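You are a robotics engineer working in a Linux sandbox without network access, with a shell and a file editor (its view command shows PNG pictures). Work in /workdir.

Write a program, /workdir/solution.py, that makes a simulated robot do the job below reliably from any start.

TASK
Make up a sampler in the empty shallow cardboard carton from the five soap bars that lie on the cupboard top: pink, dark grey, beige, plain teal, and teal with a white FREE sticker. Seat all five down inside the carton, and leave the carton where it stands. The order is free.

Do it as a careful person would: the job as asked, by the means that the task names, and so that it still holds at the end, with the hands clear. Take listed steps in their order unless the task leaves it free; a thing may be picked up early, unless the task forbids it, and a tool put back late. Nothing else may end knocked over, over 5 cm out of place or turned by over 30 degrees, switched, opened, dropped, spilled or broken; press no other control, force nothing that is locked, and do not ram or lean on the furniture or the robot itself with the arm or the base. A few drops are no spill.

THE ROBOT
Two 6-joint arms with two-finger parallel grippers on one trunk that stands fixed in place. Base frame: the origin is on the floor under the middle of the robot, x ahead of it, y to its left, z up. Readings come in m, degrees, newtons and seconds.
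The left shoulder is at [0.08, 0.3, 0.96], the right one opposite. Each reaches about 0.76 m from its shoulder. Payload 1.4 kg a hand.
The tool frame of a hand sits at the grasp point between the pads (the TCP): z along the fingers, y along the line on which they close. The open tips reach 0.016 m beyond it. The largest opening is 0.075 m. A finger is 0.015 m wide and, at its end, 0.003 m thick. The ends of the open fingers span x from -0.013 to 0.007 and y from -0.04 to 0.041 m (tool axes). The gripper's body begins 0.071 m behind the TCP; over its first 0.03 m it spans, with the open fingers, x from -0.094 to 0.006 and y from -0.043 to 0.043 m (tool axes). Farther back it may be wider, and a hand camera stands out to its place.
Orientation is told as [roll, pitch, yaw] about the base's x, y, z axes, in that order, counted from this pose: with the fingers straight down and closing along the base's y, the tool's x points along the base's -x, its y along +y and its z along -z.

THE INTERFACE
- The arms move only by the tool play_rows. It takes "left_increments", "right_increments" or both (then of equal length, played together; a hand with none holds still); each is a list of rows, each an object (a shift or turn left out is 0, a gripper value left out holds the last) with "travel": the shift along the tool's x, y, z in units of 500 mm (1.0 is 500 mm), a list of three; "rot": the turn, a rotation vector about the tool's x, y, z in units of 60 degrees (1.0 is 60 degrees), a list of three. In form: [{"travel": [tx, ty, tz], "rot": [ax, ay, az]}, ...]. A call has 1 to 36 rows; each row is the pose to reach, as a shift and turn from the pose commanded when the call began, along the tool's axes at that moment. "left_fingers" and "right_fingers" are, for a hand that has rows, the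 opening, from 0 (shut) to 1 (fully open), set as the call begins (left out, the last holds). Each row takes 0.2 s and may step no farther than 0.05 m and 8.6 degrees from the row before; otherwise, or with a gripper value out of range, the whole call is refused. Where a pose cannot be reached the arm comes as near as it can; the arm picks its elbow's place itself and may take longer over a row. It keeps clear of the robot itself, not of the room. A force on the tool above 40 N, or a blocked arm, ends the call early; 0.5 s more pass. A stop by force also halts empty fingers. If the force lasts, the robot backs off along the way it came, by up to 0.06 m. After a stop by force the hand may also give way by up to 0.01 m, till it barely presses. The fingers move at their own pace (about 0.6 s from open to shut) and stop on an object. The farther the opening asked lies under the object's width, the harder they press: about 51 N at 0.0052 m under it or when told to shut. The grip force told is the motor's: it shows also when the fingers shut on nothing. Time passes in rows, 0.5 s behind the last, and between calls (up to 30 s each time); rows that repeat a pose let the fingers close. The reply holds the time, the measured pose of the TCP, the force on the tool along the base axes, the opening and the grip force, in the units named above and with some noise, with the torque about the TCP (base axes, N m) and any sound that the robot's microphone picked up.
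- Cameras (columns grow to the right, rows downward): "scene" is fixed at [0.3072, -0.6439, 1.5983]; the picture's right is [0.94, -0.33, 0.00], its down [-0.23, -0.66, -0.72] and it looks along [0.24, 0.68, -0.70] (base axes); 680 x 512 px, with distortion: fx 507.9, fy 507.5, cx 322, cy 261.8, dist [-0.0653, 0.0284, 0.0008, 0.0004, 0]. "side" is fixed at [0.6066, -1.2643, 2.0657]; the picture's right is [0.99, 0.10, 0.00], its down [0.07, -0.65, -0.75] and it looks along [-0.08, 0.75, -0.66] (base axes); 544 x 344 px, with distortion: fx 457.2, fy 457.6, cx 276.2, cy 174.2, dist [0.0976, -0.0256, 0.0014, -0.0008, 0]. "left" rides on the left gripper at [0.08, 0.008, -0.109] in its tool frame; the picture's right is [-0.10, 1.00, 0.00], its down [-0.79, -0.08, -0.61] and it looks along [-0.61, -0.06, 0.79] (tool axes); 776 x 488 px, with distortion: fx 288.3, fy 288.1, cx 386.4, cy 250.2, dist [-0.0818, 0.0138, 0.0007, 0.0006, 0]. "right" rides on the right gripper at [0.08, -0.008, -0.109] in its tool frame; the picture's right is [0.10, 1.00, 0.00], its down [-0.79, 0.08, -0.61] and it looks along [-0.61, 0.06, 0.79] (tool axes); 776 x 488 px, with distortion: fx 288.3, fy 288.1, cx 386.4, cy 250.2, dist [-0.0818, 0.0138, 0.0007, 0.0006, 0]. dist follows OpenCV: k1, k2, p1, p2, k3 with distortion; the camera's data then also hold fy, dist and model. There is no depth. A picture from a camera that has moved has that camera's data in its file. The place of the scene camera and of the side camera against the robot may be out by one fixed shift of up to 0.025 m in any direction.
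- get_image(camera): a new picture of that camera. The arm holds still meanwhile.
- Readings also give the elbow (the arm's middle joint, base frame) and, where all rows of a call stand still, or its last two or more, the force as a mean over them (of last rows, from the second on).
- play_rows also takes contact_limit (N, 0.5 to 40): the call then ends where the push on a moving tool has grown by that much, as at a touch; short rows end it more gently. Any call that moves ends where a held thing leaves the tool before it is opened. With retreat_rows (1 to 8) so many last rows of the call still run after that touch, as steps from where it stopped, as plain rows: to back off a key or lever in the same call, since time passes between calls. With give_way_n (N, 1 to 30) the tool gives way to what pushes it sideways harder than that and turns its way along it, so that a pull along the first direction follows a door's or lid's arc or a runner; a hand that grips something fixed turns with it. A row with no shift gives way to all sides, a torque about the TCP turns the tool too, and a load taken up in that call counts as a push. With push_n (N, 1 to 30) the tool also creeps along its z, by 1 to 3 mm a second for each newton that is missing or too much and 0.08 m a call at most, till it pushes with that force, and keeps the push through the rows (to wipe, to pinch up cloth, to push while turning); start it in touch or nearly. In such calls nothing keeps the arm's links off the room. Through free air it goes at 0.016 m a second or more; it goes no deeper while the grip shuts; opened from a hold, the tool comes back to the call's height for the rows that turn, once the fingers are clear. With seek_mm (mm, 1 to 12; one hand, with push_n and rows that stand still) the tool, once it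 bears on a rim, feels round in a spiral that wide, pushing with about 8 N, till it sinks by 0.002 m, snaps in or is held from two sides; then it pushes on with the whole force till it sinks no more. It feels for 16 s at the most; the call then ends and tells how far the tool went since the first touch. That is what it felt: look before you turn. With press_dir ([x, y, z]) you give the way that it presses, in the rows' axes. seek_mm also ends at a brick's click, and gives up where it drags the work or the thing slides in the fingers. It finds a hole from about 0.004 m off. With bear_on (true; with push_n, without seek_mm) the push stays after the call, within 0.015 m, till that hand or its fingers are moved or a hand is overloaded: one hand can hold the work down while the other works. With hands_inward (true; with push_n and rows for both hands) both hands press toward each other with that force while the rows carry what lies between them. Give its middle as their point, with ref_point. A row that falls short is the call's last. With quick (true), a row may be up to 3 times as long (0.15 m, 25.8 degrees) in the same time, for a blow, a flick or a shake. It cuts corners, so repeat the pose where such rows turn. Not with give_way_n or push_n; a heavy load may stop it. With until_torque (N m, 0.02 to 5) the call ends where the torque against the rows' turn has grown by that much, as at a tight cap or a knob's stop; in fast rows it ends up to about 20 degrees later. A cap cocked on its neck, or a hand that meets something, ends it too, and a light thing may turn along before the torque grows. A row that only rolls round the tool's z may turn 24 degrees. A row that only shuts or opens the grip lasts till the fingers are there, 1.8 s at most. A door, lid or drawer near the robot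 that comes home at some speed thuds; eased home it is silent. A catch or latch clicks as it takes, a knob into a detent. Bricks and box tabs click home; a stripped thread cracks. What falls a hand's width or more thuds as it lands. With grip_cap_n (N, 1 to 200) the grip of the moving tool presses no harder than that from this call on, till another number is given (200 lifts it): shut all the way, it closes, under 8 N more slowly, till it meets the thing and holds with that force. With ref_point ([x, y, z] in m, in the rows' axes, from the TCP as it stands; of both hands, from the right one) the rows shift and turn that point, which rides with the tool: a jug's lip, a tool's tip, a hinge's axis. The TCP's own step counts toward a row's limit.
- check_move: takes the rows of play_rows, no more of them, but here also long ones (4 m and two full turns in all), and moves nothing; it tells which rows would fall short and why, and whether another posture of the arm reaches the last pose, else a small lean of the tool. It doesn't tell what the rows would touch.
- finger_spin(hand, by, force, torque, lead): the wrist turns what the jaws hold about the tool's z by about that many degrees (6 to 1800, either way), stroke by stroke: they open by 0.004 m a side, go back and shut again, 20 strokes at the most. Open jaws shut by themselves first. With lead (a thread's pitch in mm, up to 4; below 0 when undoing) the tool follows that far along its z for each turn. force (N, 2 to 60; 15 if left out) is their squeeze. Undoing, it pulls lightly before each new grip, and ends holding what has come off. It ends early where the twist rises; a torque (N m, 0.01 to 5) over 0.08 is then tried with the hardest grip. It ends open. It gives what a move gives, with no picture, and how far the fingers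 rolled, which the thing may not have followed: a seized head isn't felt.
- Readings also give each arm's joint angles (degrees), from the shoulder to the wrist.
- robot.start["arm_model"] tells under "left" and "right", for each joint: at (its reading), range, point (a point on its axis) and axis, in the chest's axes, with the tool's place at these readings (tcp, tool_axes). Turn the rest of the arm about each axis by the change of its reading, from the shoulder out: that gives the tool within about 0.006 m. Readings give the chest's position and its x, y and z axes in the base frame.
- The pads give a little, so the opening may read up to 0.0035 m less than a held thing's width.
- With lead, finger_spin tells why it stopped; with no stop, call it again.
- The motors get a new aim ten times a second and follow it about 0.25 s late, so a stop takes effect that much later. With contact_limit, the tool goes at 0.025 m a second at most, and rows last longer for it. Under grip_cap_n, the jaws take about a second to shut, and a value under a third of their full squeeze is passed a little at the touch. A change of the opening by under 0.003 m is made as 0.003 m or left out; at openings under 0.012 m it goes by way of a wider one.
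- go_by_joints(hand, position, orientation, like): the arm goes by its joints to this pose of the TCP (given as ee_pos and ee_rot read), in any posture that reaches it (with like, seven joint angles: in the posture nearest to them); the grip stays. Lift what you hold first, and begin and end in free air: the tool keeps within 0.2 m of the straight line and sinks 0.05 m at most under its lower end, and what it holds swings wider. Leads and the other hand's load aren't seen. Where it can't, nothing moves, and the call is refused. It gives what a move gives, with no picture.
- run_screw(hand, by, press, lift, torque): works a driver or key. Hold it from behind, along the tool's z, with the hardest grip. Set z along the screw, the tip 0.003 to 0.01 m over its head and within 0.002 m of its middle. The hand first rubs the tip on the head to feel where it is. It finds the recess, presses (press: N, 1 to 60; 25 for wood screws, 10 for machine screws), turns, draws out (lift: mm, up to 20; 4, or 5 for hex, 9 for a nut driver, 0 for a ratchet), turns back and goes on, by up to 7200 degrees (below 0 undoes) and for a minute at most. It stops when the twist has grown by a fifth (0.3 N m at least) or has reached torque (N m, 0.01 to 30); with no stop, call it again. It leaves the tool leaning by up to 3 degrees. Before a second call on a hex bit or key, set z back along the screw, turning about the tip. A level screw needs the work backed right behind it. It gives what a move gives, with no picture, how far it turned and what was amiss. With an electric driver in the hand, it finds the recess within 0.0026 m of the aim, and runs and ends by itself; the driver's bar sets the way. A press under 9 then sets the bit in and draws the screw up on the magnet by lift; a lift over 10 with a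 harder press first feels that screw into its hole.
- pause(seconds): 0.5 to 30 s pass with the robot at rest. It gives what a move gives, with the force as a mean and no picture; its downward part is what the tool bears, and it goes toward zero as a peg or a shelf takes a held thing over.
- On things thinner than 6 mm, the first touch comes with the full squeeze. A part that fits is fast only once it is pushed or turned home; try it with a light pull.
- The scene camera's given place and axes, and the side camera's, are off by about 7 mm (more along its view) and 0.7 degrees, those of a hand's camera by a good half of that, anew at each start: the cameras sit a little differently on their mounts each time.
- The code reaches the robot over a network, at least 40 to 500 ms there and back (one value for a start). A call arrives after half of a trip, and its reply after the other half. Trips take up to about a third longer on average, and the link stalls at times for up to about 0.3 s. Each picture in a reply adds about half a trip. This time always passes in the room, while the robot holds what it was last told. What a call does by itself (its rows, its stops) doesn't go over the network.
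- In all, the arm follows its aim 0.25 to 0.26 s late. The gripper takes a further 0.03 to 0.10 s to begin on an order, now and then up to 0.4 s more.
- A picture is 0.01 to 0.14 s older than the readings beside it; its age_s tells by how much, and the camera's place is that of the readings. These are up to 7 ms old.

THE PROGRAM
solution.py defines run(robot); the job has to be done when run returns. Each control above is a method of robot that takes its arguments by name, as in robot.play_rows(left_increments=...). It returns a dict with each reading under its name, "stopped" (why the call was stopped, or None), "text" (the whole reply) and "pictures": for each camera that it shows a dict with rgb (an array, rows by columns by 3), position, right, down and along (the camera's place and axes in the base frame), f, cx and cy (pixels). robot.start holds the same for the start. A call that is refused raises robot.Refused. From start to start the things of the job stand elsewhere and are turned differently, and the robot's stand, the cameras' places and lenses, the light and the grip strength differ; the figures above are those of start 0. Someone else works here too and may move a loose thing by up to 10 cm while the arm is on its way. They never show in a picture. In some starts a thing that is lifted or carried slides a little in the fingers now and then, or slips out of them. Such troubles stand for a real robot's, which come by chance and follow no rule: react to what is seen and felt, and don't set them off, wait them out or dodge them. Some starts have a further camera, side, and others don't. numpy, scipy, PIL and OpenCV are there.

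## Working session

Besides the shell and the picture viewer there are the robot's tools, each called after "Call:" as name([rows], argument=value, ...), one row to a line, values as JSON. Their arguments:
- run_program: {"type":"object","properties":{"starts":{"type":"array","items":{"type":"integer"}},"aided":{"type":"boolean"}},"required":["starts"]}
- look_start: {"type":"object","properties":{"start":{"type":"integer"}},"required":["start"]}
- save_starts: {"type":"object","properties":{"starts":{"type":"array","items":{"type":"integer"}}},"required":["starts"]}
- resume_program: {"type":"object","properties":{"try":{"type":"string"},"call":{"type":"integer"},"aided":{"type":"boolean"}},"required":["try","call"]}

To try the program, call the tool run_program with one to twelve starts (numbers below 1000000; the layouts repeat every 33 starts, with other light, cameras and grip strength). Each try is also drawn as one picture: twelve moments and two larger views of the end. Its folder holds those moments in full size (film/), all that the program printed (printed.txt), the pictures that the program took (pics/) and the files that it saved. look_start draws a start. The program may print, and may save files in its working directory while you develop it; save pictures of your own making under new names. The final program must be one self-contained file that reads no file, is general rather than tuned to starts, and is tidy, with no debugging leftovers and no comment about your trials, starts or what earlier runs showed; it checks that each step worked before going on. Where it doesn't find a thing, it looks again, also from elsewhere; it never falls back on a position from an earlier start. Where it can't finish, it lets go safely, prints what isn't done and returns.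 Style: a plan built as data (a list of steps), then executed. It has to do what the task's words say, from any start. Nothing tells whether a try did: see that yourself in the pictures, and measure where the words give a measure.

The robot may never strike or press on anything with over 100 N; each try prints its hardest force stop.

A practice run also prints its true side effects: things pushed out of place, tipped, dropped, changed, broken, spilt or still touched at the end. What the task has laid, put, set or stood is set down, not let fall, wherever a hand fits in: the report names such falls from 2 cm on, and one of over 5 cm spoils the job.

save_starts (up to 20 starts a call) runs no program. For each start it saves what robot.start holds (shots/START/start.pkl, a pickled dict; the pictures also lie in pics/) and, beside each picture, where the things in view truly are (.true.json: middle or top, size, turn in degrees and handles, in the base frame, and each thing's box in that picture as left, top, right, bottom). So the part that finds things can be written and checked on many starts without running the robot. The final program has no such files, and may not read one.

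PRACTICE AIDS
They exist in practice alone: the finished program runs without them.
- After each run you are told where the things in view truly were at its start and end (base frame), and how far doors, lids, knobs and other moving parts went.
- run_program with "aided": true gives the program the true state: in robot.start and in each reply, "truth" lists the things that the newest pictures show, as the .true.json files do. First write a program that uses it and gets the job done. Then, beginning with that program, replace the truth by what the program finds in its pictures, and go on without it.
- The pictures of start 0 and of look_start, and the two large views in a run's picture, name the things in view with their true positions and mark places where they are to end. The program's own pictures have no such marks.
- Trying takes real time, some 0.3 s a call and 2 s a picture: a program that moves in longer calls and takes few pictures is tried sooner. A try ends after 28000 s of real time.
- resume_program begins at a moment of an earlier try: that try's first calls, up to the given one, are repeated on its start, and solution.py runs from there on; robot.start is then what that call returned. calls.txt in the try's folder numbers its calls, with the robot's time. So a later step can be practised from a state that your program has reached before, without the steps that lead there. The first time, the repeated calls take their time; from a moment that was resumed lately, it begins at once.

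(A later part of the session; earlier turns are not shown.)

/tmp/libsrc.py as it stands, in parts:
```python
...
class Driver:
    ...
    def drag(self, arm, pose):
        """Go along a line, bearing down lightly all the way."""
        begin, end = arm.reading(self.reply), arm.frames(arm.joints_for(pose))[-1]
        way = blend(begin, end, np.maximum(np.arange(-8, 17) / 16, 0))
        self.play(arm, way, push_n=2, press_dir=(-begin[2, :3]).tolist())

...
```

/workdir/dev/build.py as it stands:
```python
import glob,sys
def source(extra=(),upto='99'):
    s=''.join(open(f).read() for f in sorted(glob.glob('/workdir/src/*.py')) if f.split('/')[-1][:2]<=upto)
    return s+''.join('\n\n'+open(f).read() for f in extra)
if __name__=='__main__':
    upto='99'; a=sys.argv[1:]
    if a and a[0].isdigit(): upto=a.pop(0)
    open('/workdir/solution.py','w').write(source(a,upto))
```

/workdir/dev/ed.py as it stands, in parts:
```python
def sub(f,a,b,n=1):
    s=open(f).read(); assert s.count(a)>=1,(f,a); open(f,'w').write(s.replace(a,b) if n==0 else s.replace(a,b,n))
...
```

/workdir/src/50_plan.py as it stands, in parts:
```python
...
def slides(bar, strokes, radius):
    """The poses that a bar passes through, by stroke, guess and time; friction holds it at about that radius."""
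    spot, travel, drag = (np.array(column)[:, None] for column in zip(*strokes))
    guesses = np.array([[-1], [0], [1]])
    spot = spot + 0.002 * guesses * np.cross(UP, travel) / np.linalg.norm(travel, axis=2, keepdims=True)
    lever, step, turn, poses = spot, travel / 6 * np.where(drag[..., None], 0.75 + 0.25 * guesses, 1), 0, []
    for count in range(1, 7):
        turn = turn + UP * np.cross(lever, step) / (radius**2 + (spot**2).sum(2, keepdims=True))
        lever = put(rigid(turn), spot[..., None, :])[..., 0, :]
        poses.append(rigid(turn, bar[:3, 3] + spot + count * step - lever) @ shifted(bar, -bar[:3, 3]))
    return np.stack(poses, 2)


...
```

```bash
cd /workdir/dev; cat mc2.py; cat t26.py; cat ed.py; cat logx.py | head -120
```

```text
from mc import *
def trial(seed,verbose=False):
    rng=np.random.default_rng(seed); s=int(rng.integers(20)); T=layout(s); cl=fake_clutter(others_of(s)); w=World(ideal()); w.clutter=cl
    w.stays={n:Stay(n,p) for n,p in T.items()}; w.note_ground(); name=NAMES[rng.choice(5,p=[.1,.2,.15,.4,.15])]
    T={n:T[n] for n in ('carton',name)}; p=T[name]
    while True:
        if seed%2: a=rng.uniform(0,2*np.pi); d=np.r_[np.cos(a),np.sin(a),0]*rng.uniform(.05,.1)
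        else: d=(T['carton']-p)[:3,3]*(1,1,0)*rng.uniform(.1,.8)+np.r_[rng.normal(0,.02,2),0]
        q=flat(*(p[:3,3]+d),rng.uniform(0,np.pi))
        if not in_carton(T['carton'],q) and clearance(put(q,BAR_POINTS),{'carton':T['carton'],**cl})>.003 and q[0,3]<.80: break
    T[name]=q0=q; log=[]; t0=time.time()
    for k in range(9):
        w.stays={n:Stay(n,p) for n,p in T.items()}; w.note_ground(); P=Planner(w,[],{}); st=None
        for P.margins in (ROOMY,TIGHT):
            ok=np.isfinite(P.picking(name).min())
            st=None if ok else P.draw(name)
            if ok or st: break
        if not st: break
        st=st[0]; log.append(show(st)); d=np.cross(UP,st.how.travel)/np.linalg.norm(st.how.travel)
        T[name]=slides(T[name],[Stroke(st.how.spot+d*rng.normal(0,.003),st.how.travel*.95+(0 if st.how.drag else d*(st.how.travel@np.cross(UP,-np.trunc(st.how.spot@T[name][:3,:3]/BAR*1.001)@T[name][:3,:3].T))*-.5),st.how.drag)],.064*np.exp(rng.normal(0,.2)))[0,rng.integers(3) if st.how.drag else 1,-1]
    f=lambda c:'(%.0f,%.0f|%.0f)'%(*c[:2,3]*1000,np.degrees(yaw_of(c))%180)
    if not ok or verbose: print(seed,'L%d'%s,'carton',f(T['carton']),name,f(q0),'->',f(T[name]),len(log),'ok' if ok else 'FAIL','%.0fs'%(time.time()-t0),flush=True)
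    return ok,len(log),sum(l[0]=="D" for l in log),T,w,name
if __name__=='__main__':
    R=[trial(s)[:3] for s in range(*map(int,sys.argv[1:]))]; print('ok',np.mean([r[0] for r in R]),'strokes',np.bincount([r[1] for r in R]),'drags',sum(r[2] for r in R))
from mc2 import *
np.set_printoptions(precision=2,suppress=True,linewidth=200)
for seed in map(int,sys.argv[1:]):
    ok,n,_,T,w,name=trial(seed,True); w.stays={k:Stay(k,p) for k,p in T.items()}; P=Planner(w,[],{}); P.margins=TIGHT; bar=T[name]; others=P.without(name)
    strokes=pushes_on(bar,(-.05,-.04,-.02,0,.02,.04,.05),(-45,-30,0,30,45),(.02,.04,.07)); out=[]
    for st in strokes:
        for arm in P.arms:
            c=stroke_options(arm,bar,st,others,TIGHT)[0].cost
            if np.isfinite(c):
                e=slides(bar,[st],.064)[0,1,-1]; room=P.footprint_room(e[None],others)[0]; pl=P.placing(e[None],others,[(0,0)]).min()
                out.append((pl,c,arm.name,(st.spot@bar[:3,:3]*1000)[:2].round(),(st.travel[:2]*1000).round(),(e[:2,3]*1000).round(),round(np.degrees(yaw_of(e))%180),round(room*1000)))
    print(len(out),'feasible'); 
    for o in sorted(out,key=lambda o:(o[0],o[1]))[:14]: print('   %.1f %.1f'%o[:2],*o[2:])
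def sub(f,a,b,n=1):
    s=open(f).read(); assert s.count(a)>=1,(f,a); open(f,'w').write(s.replace(a,b) if n==0 else s.replace(a,b,n))
def between(f,a,b,new):
    s=open(f).read(); i=s.index(a); j=s.index(b,i) if b else len(s); open(f,'w').write(s[:i]+new+s[j:])
G,V,W,R,P,M,J=['/workdir/src/'+n+'.py' for n in '10_geometry 20_vision 30_world 40_reach 50_plan 60_motion 70_job'.split()]
import time,pickle
np.set_printoptions(precision=1,suppress=True,linewidth=220)
LOG=open('log.txt','w'); T0=time.time(); NCALL=[0]
def say(*a): print(*a,file=LOG,flush=True)
SNAP=open('snaps.pkl','wb'); NPIC=[0]
def snap(kind,**k): pickle.dump(dict(kind=kind,call=NCALL[0],pic=NPIC[0],**k),SNAP); SNAP.flush()
def sh(n): return 't' if n=='plain teal' else n[0]
def pp(p): return '(%.0f,%.0f,%.0f|%.0f%s)'%(*(p[:3,3]*1000),np.degrees(yaw_of(p)),'' if p[2,2]>.999 else ' tilt%.0f'%np.degrees(np.arccos(p[2,2])))
GN=[(l,o) for l in (0,14,26,37,46) for o in (0,18,35)]
def show(st):
    g=st.goal; how=GN[[x is st.how for x in GRIPS].index(True)] if st.action=='carry' else ((st.how.spot[:2]*1000).astype(int).tolist(),(st.how.travel[:2]*1000).astype(int).tolist())
    lev=level_of(np.eye(4),g)
    return f"{'D' if st.action=='shove' and st.how.drag else st.action[0]}:{st.name[:3]}:{st.arm.name[0].upper()}{how}>{'T' if lev is None else lev}({g[0,3]*1000:.0f},{g[1,3]*1000:.0f},{np.degrees(yaw_of(g))%180:.0f})".replace(' ','')
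def wrap(cls,name):
    def deco(f):
        orig=getattr(cls,name); setattr(cls,name,lambda s,*a,**k:f(orig,s,*a,**k))
    return deco
class Spy:
    def __init__(s,r): s.r=r; s.start=r.start; s.Refused=r.Refused
    def play_rows(s,**k):
        NCALL[0]+=1; r=s.r.play_rows(**k); snap('rows',args=k,reply={a:b for a,b in r.items() if a not in('pictures','truth','text')}); return r
    def get_image(s,**k):
        NCALL[0]+=1; NPIC[0]+=1; r=s.r.get_image(**k); snap('truth',truth=r.get('truth')); return r
@wrap(Planner,'plan')
def _(o,s):
    t=time.time(); snap('plan',things={n:p for n,p in s.things.items() if isinstance(n,str)},arms=[vars(a) for a in s.arms],ground=s.ground,slipped=dict(s.slipped)); p=o(s); say('PLAN #%d %.0fs'%(NCALL[0],time.time()-t),' '.join(map(show,p))); return p
@wrap(World,'survey')
def _(o,s,V):
    t=time.time(); b=s.poses(); o(s,V); snap('survey',before=b,after=s.poses(),arms=[dict(vars(a)) for a in s.arms],poses=[v.pose for v in V],clutter=[np.float16(c.distances) for c in s.clutter]); say('SURVEY #%d %.0fs'%(NCALL[0],time.time()-t),' '.join(''.join(sh(x.stay.name) for x in v.sightings) or '-' for v in V),' '.join(sh(n)+pp(p) for n,p in s.poses().items()))
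@wrap(World,'hunt')
def _(o,s,V,n):
    t=time.time(); f=o(s,V,n); say('HUNT',n,s.astray[n]*1000,'%.0fs'%(time.time()-t),f and (f.face,round(f.quality,2),pp(f.pose))); return f
@wrap(Sighting,'surprise')
def _(o,s,v):
    r=o(s,v); s.sur=r; return r
@wrap(Reader,'fit_held')
def _(o,s,face,g):
    r=o(s,face,g); d=None if r is None else unscrew(g@inv(r)); Reader.note=' held None' if r is None else ' held %s %s'%(np.degrees(d[:3]),d[3:]*1000); return r
@wrap(Job,'look')
def _(o,s,arm,search=False):
    before={n:(x.pose,x.sighted) for n,x in s.world.stays.items()}; a0=dict(vars(arm)); g0=s.grip
    Reader.note=''; r=o(s,arm,search); v=s.world.views[-1]
    snap('look',before=before,after=s.world.poses(),arm=a0,grip=g0,width=v.width,search=search,shown=r,pose=v.pose)
    say('  look #%d'%NCALL[0],' '.join(sh(x.stay.name)+('%.1f'%x.sur if hasattr(x,'sur') else '+') for x in v.sightings),'wob %.1f'%np.linalg.norm(unscrew(v.wobble)/WOBBLE)+Reader.note); return r
@wrap(Job,'do')
def _(o,s,st):
    say('STEP #%d t=%.0f'%(NCALL[0],time.time()-T0),show(st))
    try: r=o(s,st)
    except Trouble as e: say('  TROUBLE #%d'%NCALL[0],type(e).__name__,str(e)[:110],'w %.4f'%s.drive.width(st.arm)); raise
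    P=s.world.poses(); say('  done',r,pp(inv(P['carton'])@P[st.name]),'carton',pp(P['carton'])); return r
@wrap(Job,'release')
def _(o,s,arm,name,opt,slot):
    c=s.things['carton']; bar=s.drive.tool(arm)@inv(s.grip); say('  release aim',pp(inv(c)@slot),'believed',pp(inv(c)@bar)); snap('release',name=name,believed=inv(c)@bar,aim=inv(c)@slot); o(s,arm,name,opt,slot)
@wrap(Job,'down')
def _(o,s,arm,opt,shares):
    s.drive.errs=[]
    try: o(s,arm,opt,shares)
    finally: say('  down #%d cost %.1f lean %.0f slack %.2f'%(NCALL[0],opt.cost,np.degrees(np.arccos(-opt.tool[2,2])),arm.slack(opt.tool)),' '.join(s.drive.errs),'F',np.array(s.drive.reply[arm.name+'_force'])); s.drive.errs=[]
@wrap(Job,'up')
def _(o,s,arm,opt):
    pre=s.drive.errs; s.drive.errs=[]; w=s.drive.width(arm)
    try: o(s,arm,opt)
    finally: say('  up w %.4f'%w,' '.join(s.drive.errs),'| stroke '+' '.join(pre) if w<.01 else '')
Driver.errs=[]
@wrap(Driver,'line')
def _(o,s,arm,pose,*a):
    o(s,arm,pose,*a); e=(s.tool(arm)[:3,3]-pose[:3,3])*1000; s.errs=s.errs+['%.0f,%.0f,%.0f'%tuple(np.round(e)+0)]
_run=run
def run(robot):
    try: _run(Spy(robot))
    except Exception:
        import traceback; say(traceback.format_exc()); raise
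    say('END #%d t=%.0f'%(NCALL[0],time.time()-T0))
```

```bash
cd /workdir/dev; export OMP_NUM_THREADS=1 OPENBLAS_NUM_THREADS=1; python3 - <<'E'
from ed import *
sub(P,'''    spot, travel, drag = (np.array(column)[:, None] for column in zip(*strokes))
''','''    spot, travel, _ = (np.array(column)[:, None] for column in zip(*strokes))
''')
sub(P,'''spot, travel / 6 * np.where(drag[..., None], 0.75 + 0.25 * guesses, 1), 0, []''','''spot, travel / 6, 0, []''')
E
head -20 mc.py; python3 build.py logx.py; (timeout 500 python3 t26.py 61 153 165 > /tmp/a.txt 2>&1 &) ; timeout 500 python3 t26.py 197 217 > /tmp/b.txt 2>&1; sleep 20; cat /tmp/a.txt /tmp/b.txt
```

```text
from t10 import *
def gen(seed):
    rng=np.random.default_rng(seed); s=int(rng.integers(20)) if seed%2 else int(rng.choice([0,17,3,4,16,5,6,13,19,9])); T0=layout(s); c=others_of(s); cl=fake_clutter(c)
    while True:
        T={}; off=np.r_[rng.uniform(-.015,.015,2),0]
        for n in sorted(T0,key=lambda n:n!='carton'):
            for _ in range(200):
                p=T0[n]; q=flat(*(p[:3,3]+off+np.r_[rng.uniform(-.02,.02,2)*(1 if n=='carton' else 2),0]),rng.uniform(-np.pi,np.pi))
                if n=='carton' or (not in_carton(T['carton'],q) and clearance(put(q,BAR_POINTS),{**T,**cl})>.02 and q[0,3]<.75): T[n]=q; break
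        if len(T)==6: return s,T,c,rng
def fits(T,n,q):
    c=T['carton']; l=put(inv(c)@q,corners(BAR))
    if in_carton(c,q) and (abs(l[:,:2])>INSIDE).any(): return False
    same=[p for k,p in T.items() if k not in(n,'carton') and abs(p[2,3]-q[2,3])<.008]
    return not same or clearance(put(q,BAR_POINTS),dict(enumerate(same)))>-.001
def close_up(P,row):
    for before, name in zip(row, row[1:]):
        P.things[name] = shifted(P.things[name], max(P.span(P.things[before])[1] - P.span(P.things[name])[0], 0) * P.away)
def sim(seed,verbose=False):
    s,T,c,rng=gen(seed); log=[]; t0=time.time(); w=World(ideal()); w.clutter=fake_clutter(c); c0=T['carton']; tmax=0
61 L8 carton (500,-40|90) plain teal (757,68|171) -> (742,62|159) 2 FAIL 3s
213 feasible
   inf 0.4 left [ 57. -20.] [ 13. -16.] [756.  48.] 161 50
   inf 0.4 left [ 57. -20.] [19. -7.] [759.  53.] 156 50
   inf 0.4 left [ 57. -20.] [20.  3.] [757.  60.] 152 50
   inf 0.4 left [ 57. -20.] [18.  8.] [754.  64.] 151 50
   inf 0.4 left [ 57. -20.] [37. 16.] [765.  67.] 142 50
   inf 0.4 left [ 57. -20.] [40.  6.] [770.  58.] 144 50
   inf 0.4 left [ 57. -25.] [  8. -18.] [753.  47.] 162 50
   inf 0.4 left [ 57. -25.] [ 13. -16.] [755.  48.] 160 50
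   inf 0.4 left [ 57. -25.] [19. -7.] [758.  52.] 155 50
   inf 0.4 left [ 57. -25.] [20.  3.] [756.  60.] 151 50
   inf 0.4 left [ 57. -25.] [18.  8.] [753.  64.] 150 50
   inf 0.4 left [ 57. -25.] [ 25. -31.] [769.  33.] 161 50
   inf 0.4 left [ 57. -25.] [37. 16.] [764.  67.] 142 50
   inf 0.4 left [ 57. -25.] [40.  6.] [768.  58.] 143 50
153 L13 carton (577,5|160) plain teal (795,264|69) -> (795,264|69) 0 FAIL 2s
152 feasible
   inf 0.4 left [20. 30.] [  8. -18.] [804. 246.] 70 50
   inf 0.4 left [20. 30.] [ 13. -16.] [807. 248.] 68 50
   inf 0.4 left [20. 30.] [ 16. -37.] [813. 228.] 72 50
   inf 0.4 left [20. 30.] [19. -7.] [811. 255.] 64 50
   inf 0.4 left [20. 30.] [20.  3.] [811. 264.] 62 50
   inf 0.4 left [20. 30.] [18.  8.] [809. 269.] 61 50
   inf 0.4 left [-0. 30.] [  8. -18.] [804. 248.] 74 50
   inf 0.4 left [-0. 30.] [ 13. -16.] [808. 250.] 72 50
   inf 0.4 left [-0. 30.] [ 16. -37.] [813. 232.] 79 50
   inf 0.4 left [-0. 30.] [19. -7.] [814. 256.] 69 50
   inf 0.4 left [-0. 30.] [20.  3.] [814. 265.] 65 50
   inf 0.4 left [-0. 30.] [18.  8.] [812. 269.] 64 50
   inf 0.4 left [20. 30.] [ 25. -31.] [820. 232.] 68 50
   inf 0.4 left [-0. 30.] [ 25. -31.] [821. 236.] 76 50
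165 L11 carton (536,31|179) plain teal (753,135|155) -> (753,135|155) 0 FAIL 1s
184 feasible
   inf 0.4 left [57. 10.] [  7. -19.] [761. 123.] 162 28
   inf 0.4 left [57. 10.] [ 11. -16.] [765. 124.] 161 33
   inf 0.4 left [57. 10.] [18. -9.] [771. 128.] 156 38
   inf 0.4 left [57. 10.] [20.  2.] [772. 133.] 151 38
   inf 0.4 left [57. 10.] [19.  7.] [770. 136.] 149 36
   inf 0.4 left [57. 10.] [38. 13.] [786. 137.] 143 50
   inf 0.4 left [57. 10.] [ 36. -17.] [790. 121.] 158 50
   inf 0.4 left [57. 20.] [18. -9.] [771. 129.] 158 38
   inf 0.4 left [57. 20.] [20.  2.] [772. 134.] 153 39
   inf 0.4 left [57. 20.] [19.  7.] [771. 137.] 150 37
   inf 0.4 left [57. 20.] [ 36. -17.] [789. 125.] 161 50
   inf 0.4 left [57. 20.] [38. 13.] [789. 139.] 146 50
   inf 0.4 left [57. 20.] [40.  3.] [792. 134.] 151 50
   inf 0.4 left [57. 20.] [ 11. -16.] [764. 126.] 162 32
197 L18 carton (514,-18|87) plain teal (697,36|58) -> (704,65|59) 1 FAIL 5s
207 feasible
   inf 0.4 left [20. 30.] [20. -0.] [720.  63.] 52 50
   inf 0.4 left [20. 30.] [19.  5.] [719.  68.] 52 50
   inf 0.4 left [40. 30.] [ 10. -17.] [711.  47.] 56 50
   inf 0.4 left [40. 30.] [ 17. -10.] [715.  54.] 52 50
   inf 0.4 left [40. 30.] [20. -0.] [716.  64.] 51 50
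   inf 0.4 left [40. 30.] [19.  5.] [716.  69.] 51 50
   inf 0.4 left [40. 30.] [  5. -19.] [708.  45.] 58 50
   inf 0.4 left [50. 30.] [  5. -19.] [707.  45.] 57 50
   inf 0.4 left [50. 30.] [ 10. -17.] [709.  47.] 55 50
   inf 0.4 left [50. 30.] [ 17. -10.] [713.  55.] 51 50
   inf 0.4 left [50. 30.] [20. -0.] [715.  65.] 50 50
   inf 0.4 left [50. 30.] [19.  5.] [715.  70.] 51 50
   inf 0.4 left [50. 30.] [ 20. -35.] [714.  31.] 50 50
   inf 0.5 left [20. 30.] [40. -0.] [735.  61.] 45 50
217 L14 carton (500,10|90) plain teal (655,83|62) -> (655,83|62) 0 FAIL 4s
295 feasible
   inf 0.4 left [50. 30.] [20.  1.] [666.  84.] 53 28
   inf 0.4 left [50. 30.] [19.  6.] [666.  89.] 53 28
   inf 0.4 left [50. 30.] [40.  1.] [677.  86.] 44 36
   inf 0.4 left [50. 30.] [38. 11.] [677.  96.] 45 35
   inf 0.4 left [50. 30.] [67. 20.] [695. 108.] 34 50
   inf 0.4 left [50. 30.] [70.  2.] [695.  91.] 31 50
   inf 0.4 left [50. 30.] [ 18. -10.] [665.  73.] 54 27
   inf 0.4 left [50. 30.] [ 35. -19.] [674.  65.] 45 33
   inf 0.5 left [50. 30.] [ 62. -33.] [688.  55.] 32 44
   inf 0.5 left [40. 30.] [38. 11.] [679.  94.] 45 38
   inf 0.5 left [50. 30.] [ 10. -17.] [661.  66.] 57 25
   inf 0.6 left [40. 30.] [67. 20.] [698. 105.] 33 50
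   inf 0.6 left [40. 30.] [40.  1.] [680.  84.] 44 38
   inf 0.6 left [40. 30.] [20.  1.] [668.  83.] 53 30
```

Call:
run_program(starts=[22,55,21], aided=true)

```text
start 22: the program ran to its end; ended at 565 s after 311 calls; force stops 0; side effects: none; picture: runs/030_start22/film.png
truly, at the start (base frame, m): soap bar middle [0.485, 0.091, 0.87], turned 108.0 degrees; soap carton middle [0.639, -0.019, 0.891], turned -94.0 degrees; soap bar middle [0.546, -0.342, 0.87], turned 164.0 degrees; soap bar middle [0.55, 0.292, 0.87], turned 150.0 degrees; soap bar middle [0.79, 0.23, 0.87], turned 20.0 degrees; stickered soap bar middle [0.53, -0.25, 0.87], turned 0.0 degrees; right cupboard door middle [0.431, -0.474, 0.67], turned to 0.0 degrees (shut 0.0, open 108.0); left cupboard door middle [0.431, 0.074, 0.67], turned to 0.0 degrees (shut 0.0, open 108.0); kitchen scale middle [0.6, -0.56, 0.869], turned -90.0 degrees; kitchen scale tare button middle [0.514, -0.615, 0.879], slid to -0.0 (shut 0.0, open 0.002); rubber stamp middle [0.802, -0.4, 0.899], turned -90.0 degrees
truly, at the end (base frame, m): soap bar middle [0.642, -0.065, 0.895], turned -3.0 degrees; soap carton middle [0.639, -0.019, 0.891], turned -94.0 degrees; soap bar middle [0.648, -0.016, 0.874], turned 176.0 degrees; soap bar middle [0.651, 0.051, 0.874], turned 177.0 degrees; soap bar middle [0.649, 0.016, 0.895], turned -4.0 degrees; stickered soap bar middle [0.643, -0.094, 0.874], turned -3.0 degrees; kitchen scale tare button middle [0.514, -0.615, 0.879], slid to -0.0 (shut 0.0, open 0.002); kitchen scale middle [0.6, -0.56, 0.869], turned -90.0 degrees
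truly, parts that move: right cupboard door turns from 0 (shut) to 108 (open) degrees: 0 at the start, 0 to 0 on the way, 0 at the end; left cupboard door turns from 0 (shut) to 108 (open) degrees: 0 at the start, 0 to 0 on the way, 0 at the end; kitchen scale tare button slides from 0 (shut) to 2 (open) mm: -0 at the start, -0 to -0 on the way, -0 at the end
All five bars are seated in the carton.

start 55: the program ran to its end; ended at 495 s after 276 calls; force stops 0; side effects: none; picture: runs/030_start55/film.png
truly, at the start (base frame, m): soap bar middle [0.485, 0.091, 0.87], turned 108.0 degrees; soap carton middle [0.639, -0.019, 0.891], turned -94.0 degrees; soap bar middle [0.546, -0.342, 0.87], turned 164.0 degrees; soap bar middle [0.55, 0.292, 0.87], turned 150.0 degrees; soap bar middle [0.79, 0.23, 0.87], turned 20.0 degrees; stickered soap bar middle [0.53, -0.25, 0.87], turned 0.0 degrees; right cupboard door middle [0.431, -0.474, 0.67], turned to 0.0 degrees (shut 0.0, open 108.0); left cupboard door middle [0.431, 0.074, 0.67], turned to 0.0 degrees (shut 0.0, open 108.0); kitchen scale middle [0.6, -0.56, 0.869], turned -90.0 degrees; kitchen scale tare button middle [0.514, -0.615, 0.879], slid to -0.0 (shut 0.0, open 0.002); rubber stamp middle [0.802, -0.4, 0.899], turned -90.0 degrees
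truly, at the end (base frame, m): soap bar middle [0.642, 0.041, 0.895], turned 161.0 degrees; soap carton middle [0.639, -0.019, 0.891], turned -94.0 degrees; soap bar middle [0.648, -0.013, 0.874], turned 176.0 degrees; soap bar middle [0.65, 0.051, 0.874], turned 175.0 degrees; soap bar middle [0.635, -0.045, 0.895], turned -18.0 degrees; stickered soap bar middle [0.635, -0.093, 0.874], turned -4.0 degrees; kitchen scale tare button middle [0.514, -0.615, 0.879], slid to -0.0 (shut 0.0, open 0.002); kitchen scale middle [0.6, -0.56, 0.869], turned -90.0 degrees
truly, parts that move: right cupboard door turns from 0 (shut) to 108 (open) degrees: 0 at the start, 0 to 0 on the way, 0 at the end; left cupboard door turns from 0 (shut) to 108 (open) degrees: 0 at the start, 0 to 0 on the way, 0 at the end; kitchen scale tare button slides from 0 (shut) to 2 (open) mm: -0 at the start, -0 to -0 on the way, -0 at the end
Planning anew: the left arm was stopped: stopped in row 5 (left hand): the held thing left the tool; the commanded pose is now the measured one.
Planning anew: there is no way to take the pink bar.
All five bars are seated in the carton.

start 21: the program ran to its end; ended at 499 s after 307 calls; force stops 0; side effects: none; picture: runs/030_start21/film.png
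truly, at the start (base frame, m): soap bar middle [0.542, 0.23, 0.87], turned -5.0 degrees; soap carton middle [0.651, 0.021, 0.891], turned -163.0 degrees; soap bar middle [0.495, -0.325, 0.87], turned 44.0 degrees; soap bar middle [0.51, 0.344, 0.87], turned -34.0 degrees; soap bar middle [0.737, 0.355, 0.87], turned 9.0 degrees; stickered soap bar middle [0.544, -0.186, 0.87], turned 20.0 degrees; right cupboard door middle [0.431, -0.424, 0.67], turned to 0.0 degrees (shut 0.0, open 108.0); left cupboard door middle [0.431, 0.124, 0.67], turned to 0.0 degrees (shut 0.0, open 108.0); kitchen scale tare button middle [0.514, -0.565, 0.879], slid to -0.0 (shut 0.0, open 0.002); kitchen scale middle [0.6, -0.51, 0.869], turned -90.0 degrees; rubber stamp middle [0.802, -0.35, 0.899], turned -90.0 degrees
truly, at the end (base frame, m): soap bar middle [0.728, 0.041, 0.874], turned -67.0 degrees; soap carton middle [0.651, 0.021, 0.891], turned -163.0 degrees; soap bar middle [0.605, -0.009, 0.895], turned 17.0 degrees; soap bar middle [0.665, 0.017, 0.874], turned -71.0 degrees; soap bar middle [0.592, -0.004, 0.874], turned -73.0 degrees; stickered soap bar middle [0.698, 0.035, 0.895], turned -59.0 degrees; kitchen scale tare button middle [0.514, -0.565, 0.879], slid to -0.0 (shut 0.0, open 0.002); kitchen scale middle [0.6, -0.51, 0.869], turned -90.0 degrees
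truly, parts that move: right cupboard door turns from 0 (shut) to 108 (open) degrees: 0 at the start, 0 to 0 on the way, 0 at the end; left cupboard door turns from 0 (shut) to 108 (open) degrees: 0 at the start, 0 to 0 on the way, 0 at the end; kitchen scale tare button slides from 0 (shut) to 2 (open) mm: -0 at the start, -0 to -0 on the way, -0 at the end
All five bars are seated in the carton.
```

View /workdir/runs/030_start55/film.png

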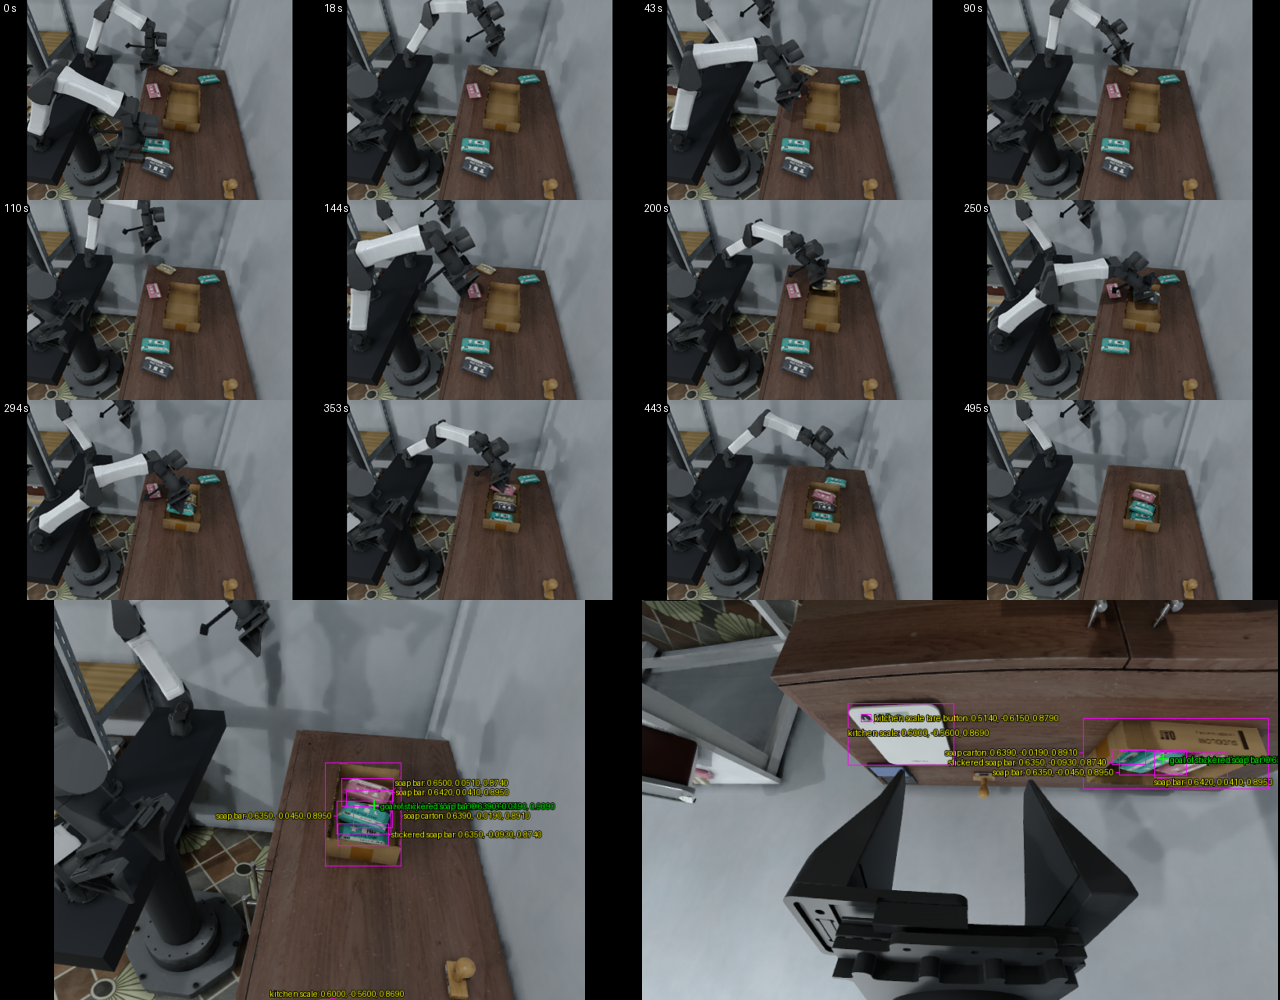

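```bash
cd /workdir; cp -r src /tmp/src_v7; for s in 22 55 21; do echo == $s; grep -E 'STEP|DROP|HUNT|SURVEY|TROUBLE|END|Error' runs/030_start$s/log.txt | cut -c1-220; done
```

```text
== 22
SURVEY #28 32s tpsbc pc tbc tc tpbc tpsbcd pscd scd scd tc tscd psbc t(790,227,870|19) p(485,90,870|108) s(527,-252,871|-0) b(551,291,871|149) c(638,-21,890|86) d(543,-343,871|164)
STEP #28 t=87 c:bei:L(46,35)>0(70,-7,90)
STEP #57 t=145 c:dar:R(46,0)>0(0,-7,90)
STEP #88 t=193 c:sti:R(37,0)>0(-76,-7,90)
STEP #117 t=235 c:pin:R(46,0)>1(-47,-7,90)
STEP #149 t=288 s:pla:L([-27,-42],[-68,58])>T(287,-85,75)
STEP #174 t=329 s:pla:L([2,30],[-50,-74])>T(198,-89,108)
STEP #198 t=365 s:pla:L([-23,-44],[-73,52])>T(242,-74,81)
STEP #219 t=399 s:pla:L([21,29],[-15,-25])>T(206,-84,91)
STEP #239 t=431 s:pla:L([-21,-29],[-13,26])>T(229,-80,79)
STEP #260 t=461 s:pla:L([25,25],[-20,-22])>T(196,-69,81)
STEP #282 t=487 c:pla:L(46,35)>1(37,-7,90)
END #311 t=526
== 55
SURVEY #28 34s tpsbc pc bc tc tpbc tpsbdc psdc sdc sdc tc tsdc psbc t(791,228,870|19) p(485,91,870|108) s(527,-251,871|-0) b(551,292,871|149) d(542,-342,871|164) c(638,-20,890|86)
STEP #28 t=88 c:bei:L(46,35)>0(70,-7,90)
  TROUBLE #43 Trouble the left arm was stopped: stopped in row 5 (left hand): the held thing left the tool; the commanded pose is no w 0.0000
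SURVEY #70 24s tpcb pc cb tc tpcb tpscbd pscd scd scd tc tscd pscb t(790,229,870|19) p(485,92,870|108) s(527,-250,871|-0) c(637,-19,890|86) b(539,301,871|150) d(543,-341,871|164)
STEP #70 t=188 c:bei:L(37,18)>0(70,-7,90)
STEP #100 t=245 c:dar:R(46,0)>0(-0,-7,90)
STEP #131 t=296 c:sti:R(46,0)>0(-76,0,90)
STEP #159 t=338 c:pin:R(46,0)>1(-47,-7,90)
  TROUBLE #162 Outdated there is no way to take the pink bar w 0.0744
STEP #165 t=355 c:pin:L(46,0)>1(62,-0,75)
STEP #195 t=402 s:pla:L([-27,-42],[-68,58])>T(288,-85,75)
STEP #219 t=436 s:pla:L([25,25],[-60,-66])>T(209,-47,79)
STEP #244 t=465 c:pla:L(46,35)>1(-27,0,75)
END #276 t=506
== 21
SURVEY #28 36s csptb cpb cptb ct cptb csptd cspd csd csd c csd cspb c(651,22,890|17) s(545,-186,870|21) p(542,230,870|-5) t(737,355,870|9) b(510,344,871|-34) d(495,-324,870|44)
STEP #28 t=89 c:pin:L(46,0)>0(-53,-7,90)
STEP #59 t=143 s:pin:L([-27,-14],[34,21])>0(-14,0,85)
STEP #80 t=166 s:pin:R([-29,-8],[38,11])>0(25,-1,89)
STEP #102 t=197 s:pin:L([-29,-8],[39,7])>0(66,-3,91)
STEP #123 t=228 s:pin:L([-30,-6],[18,7])>0(83,-6,90)
STEP #142 t=255 c:bei:L(46,18)>0(6,-7,90)
STEP #172 t=301 c:pla:L(46,35)>0(-64,-7,90)
STEP #206 t=349 c:sti:R(14,0)>T(-160,-144,123)
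STEP #237 t=397 c:sti:L(46,35)>1(44,0,105)
STEP #271 t=449 c:dar:R(46,0)>1(-57,-17,0)
END #307 t=502
```

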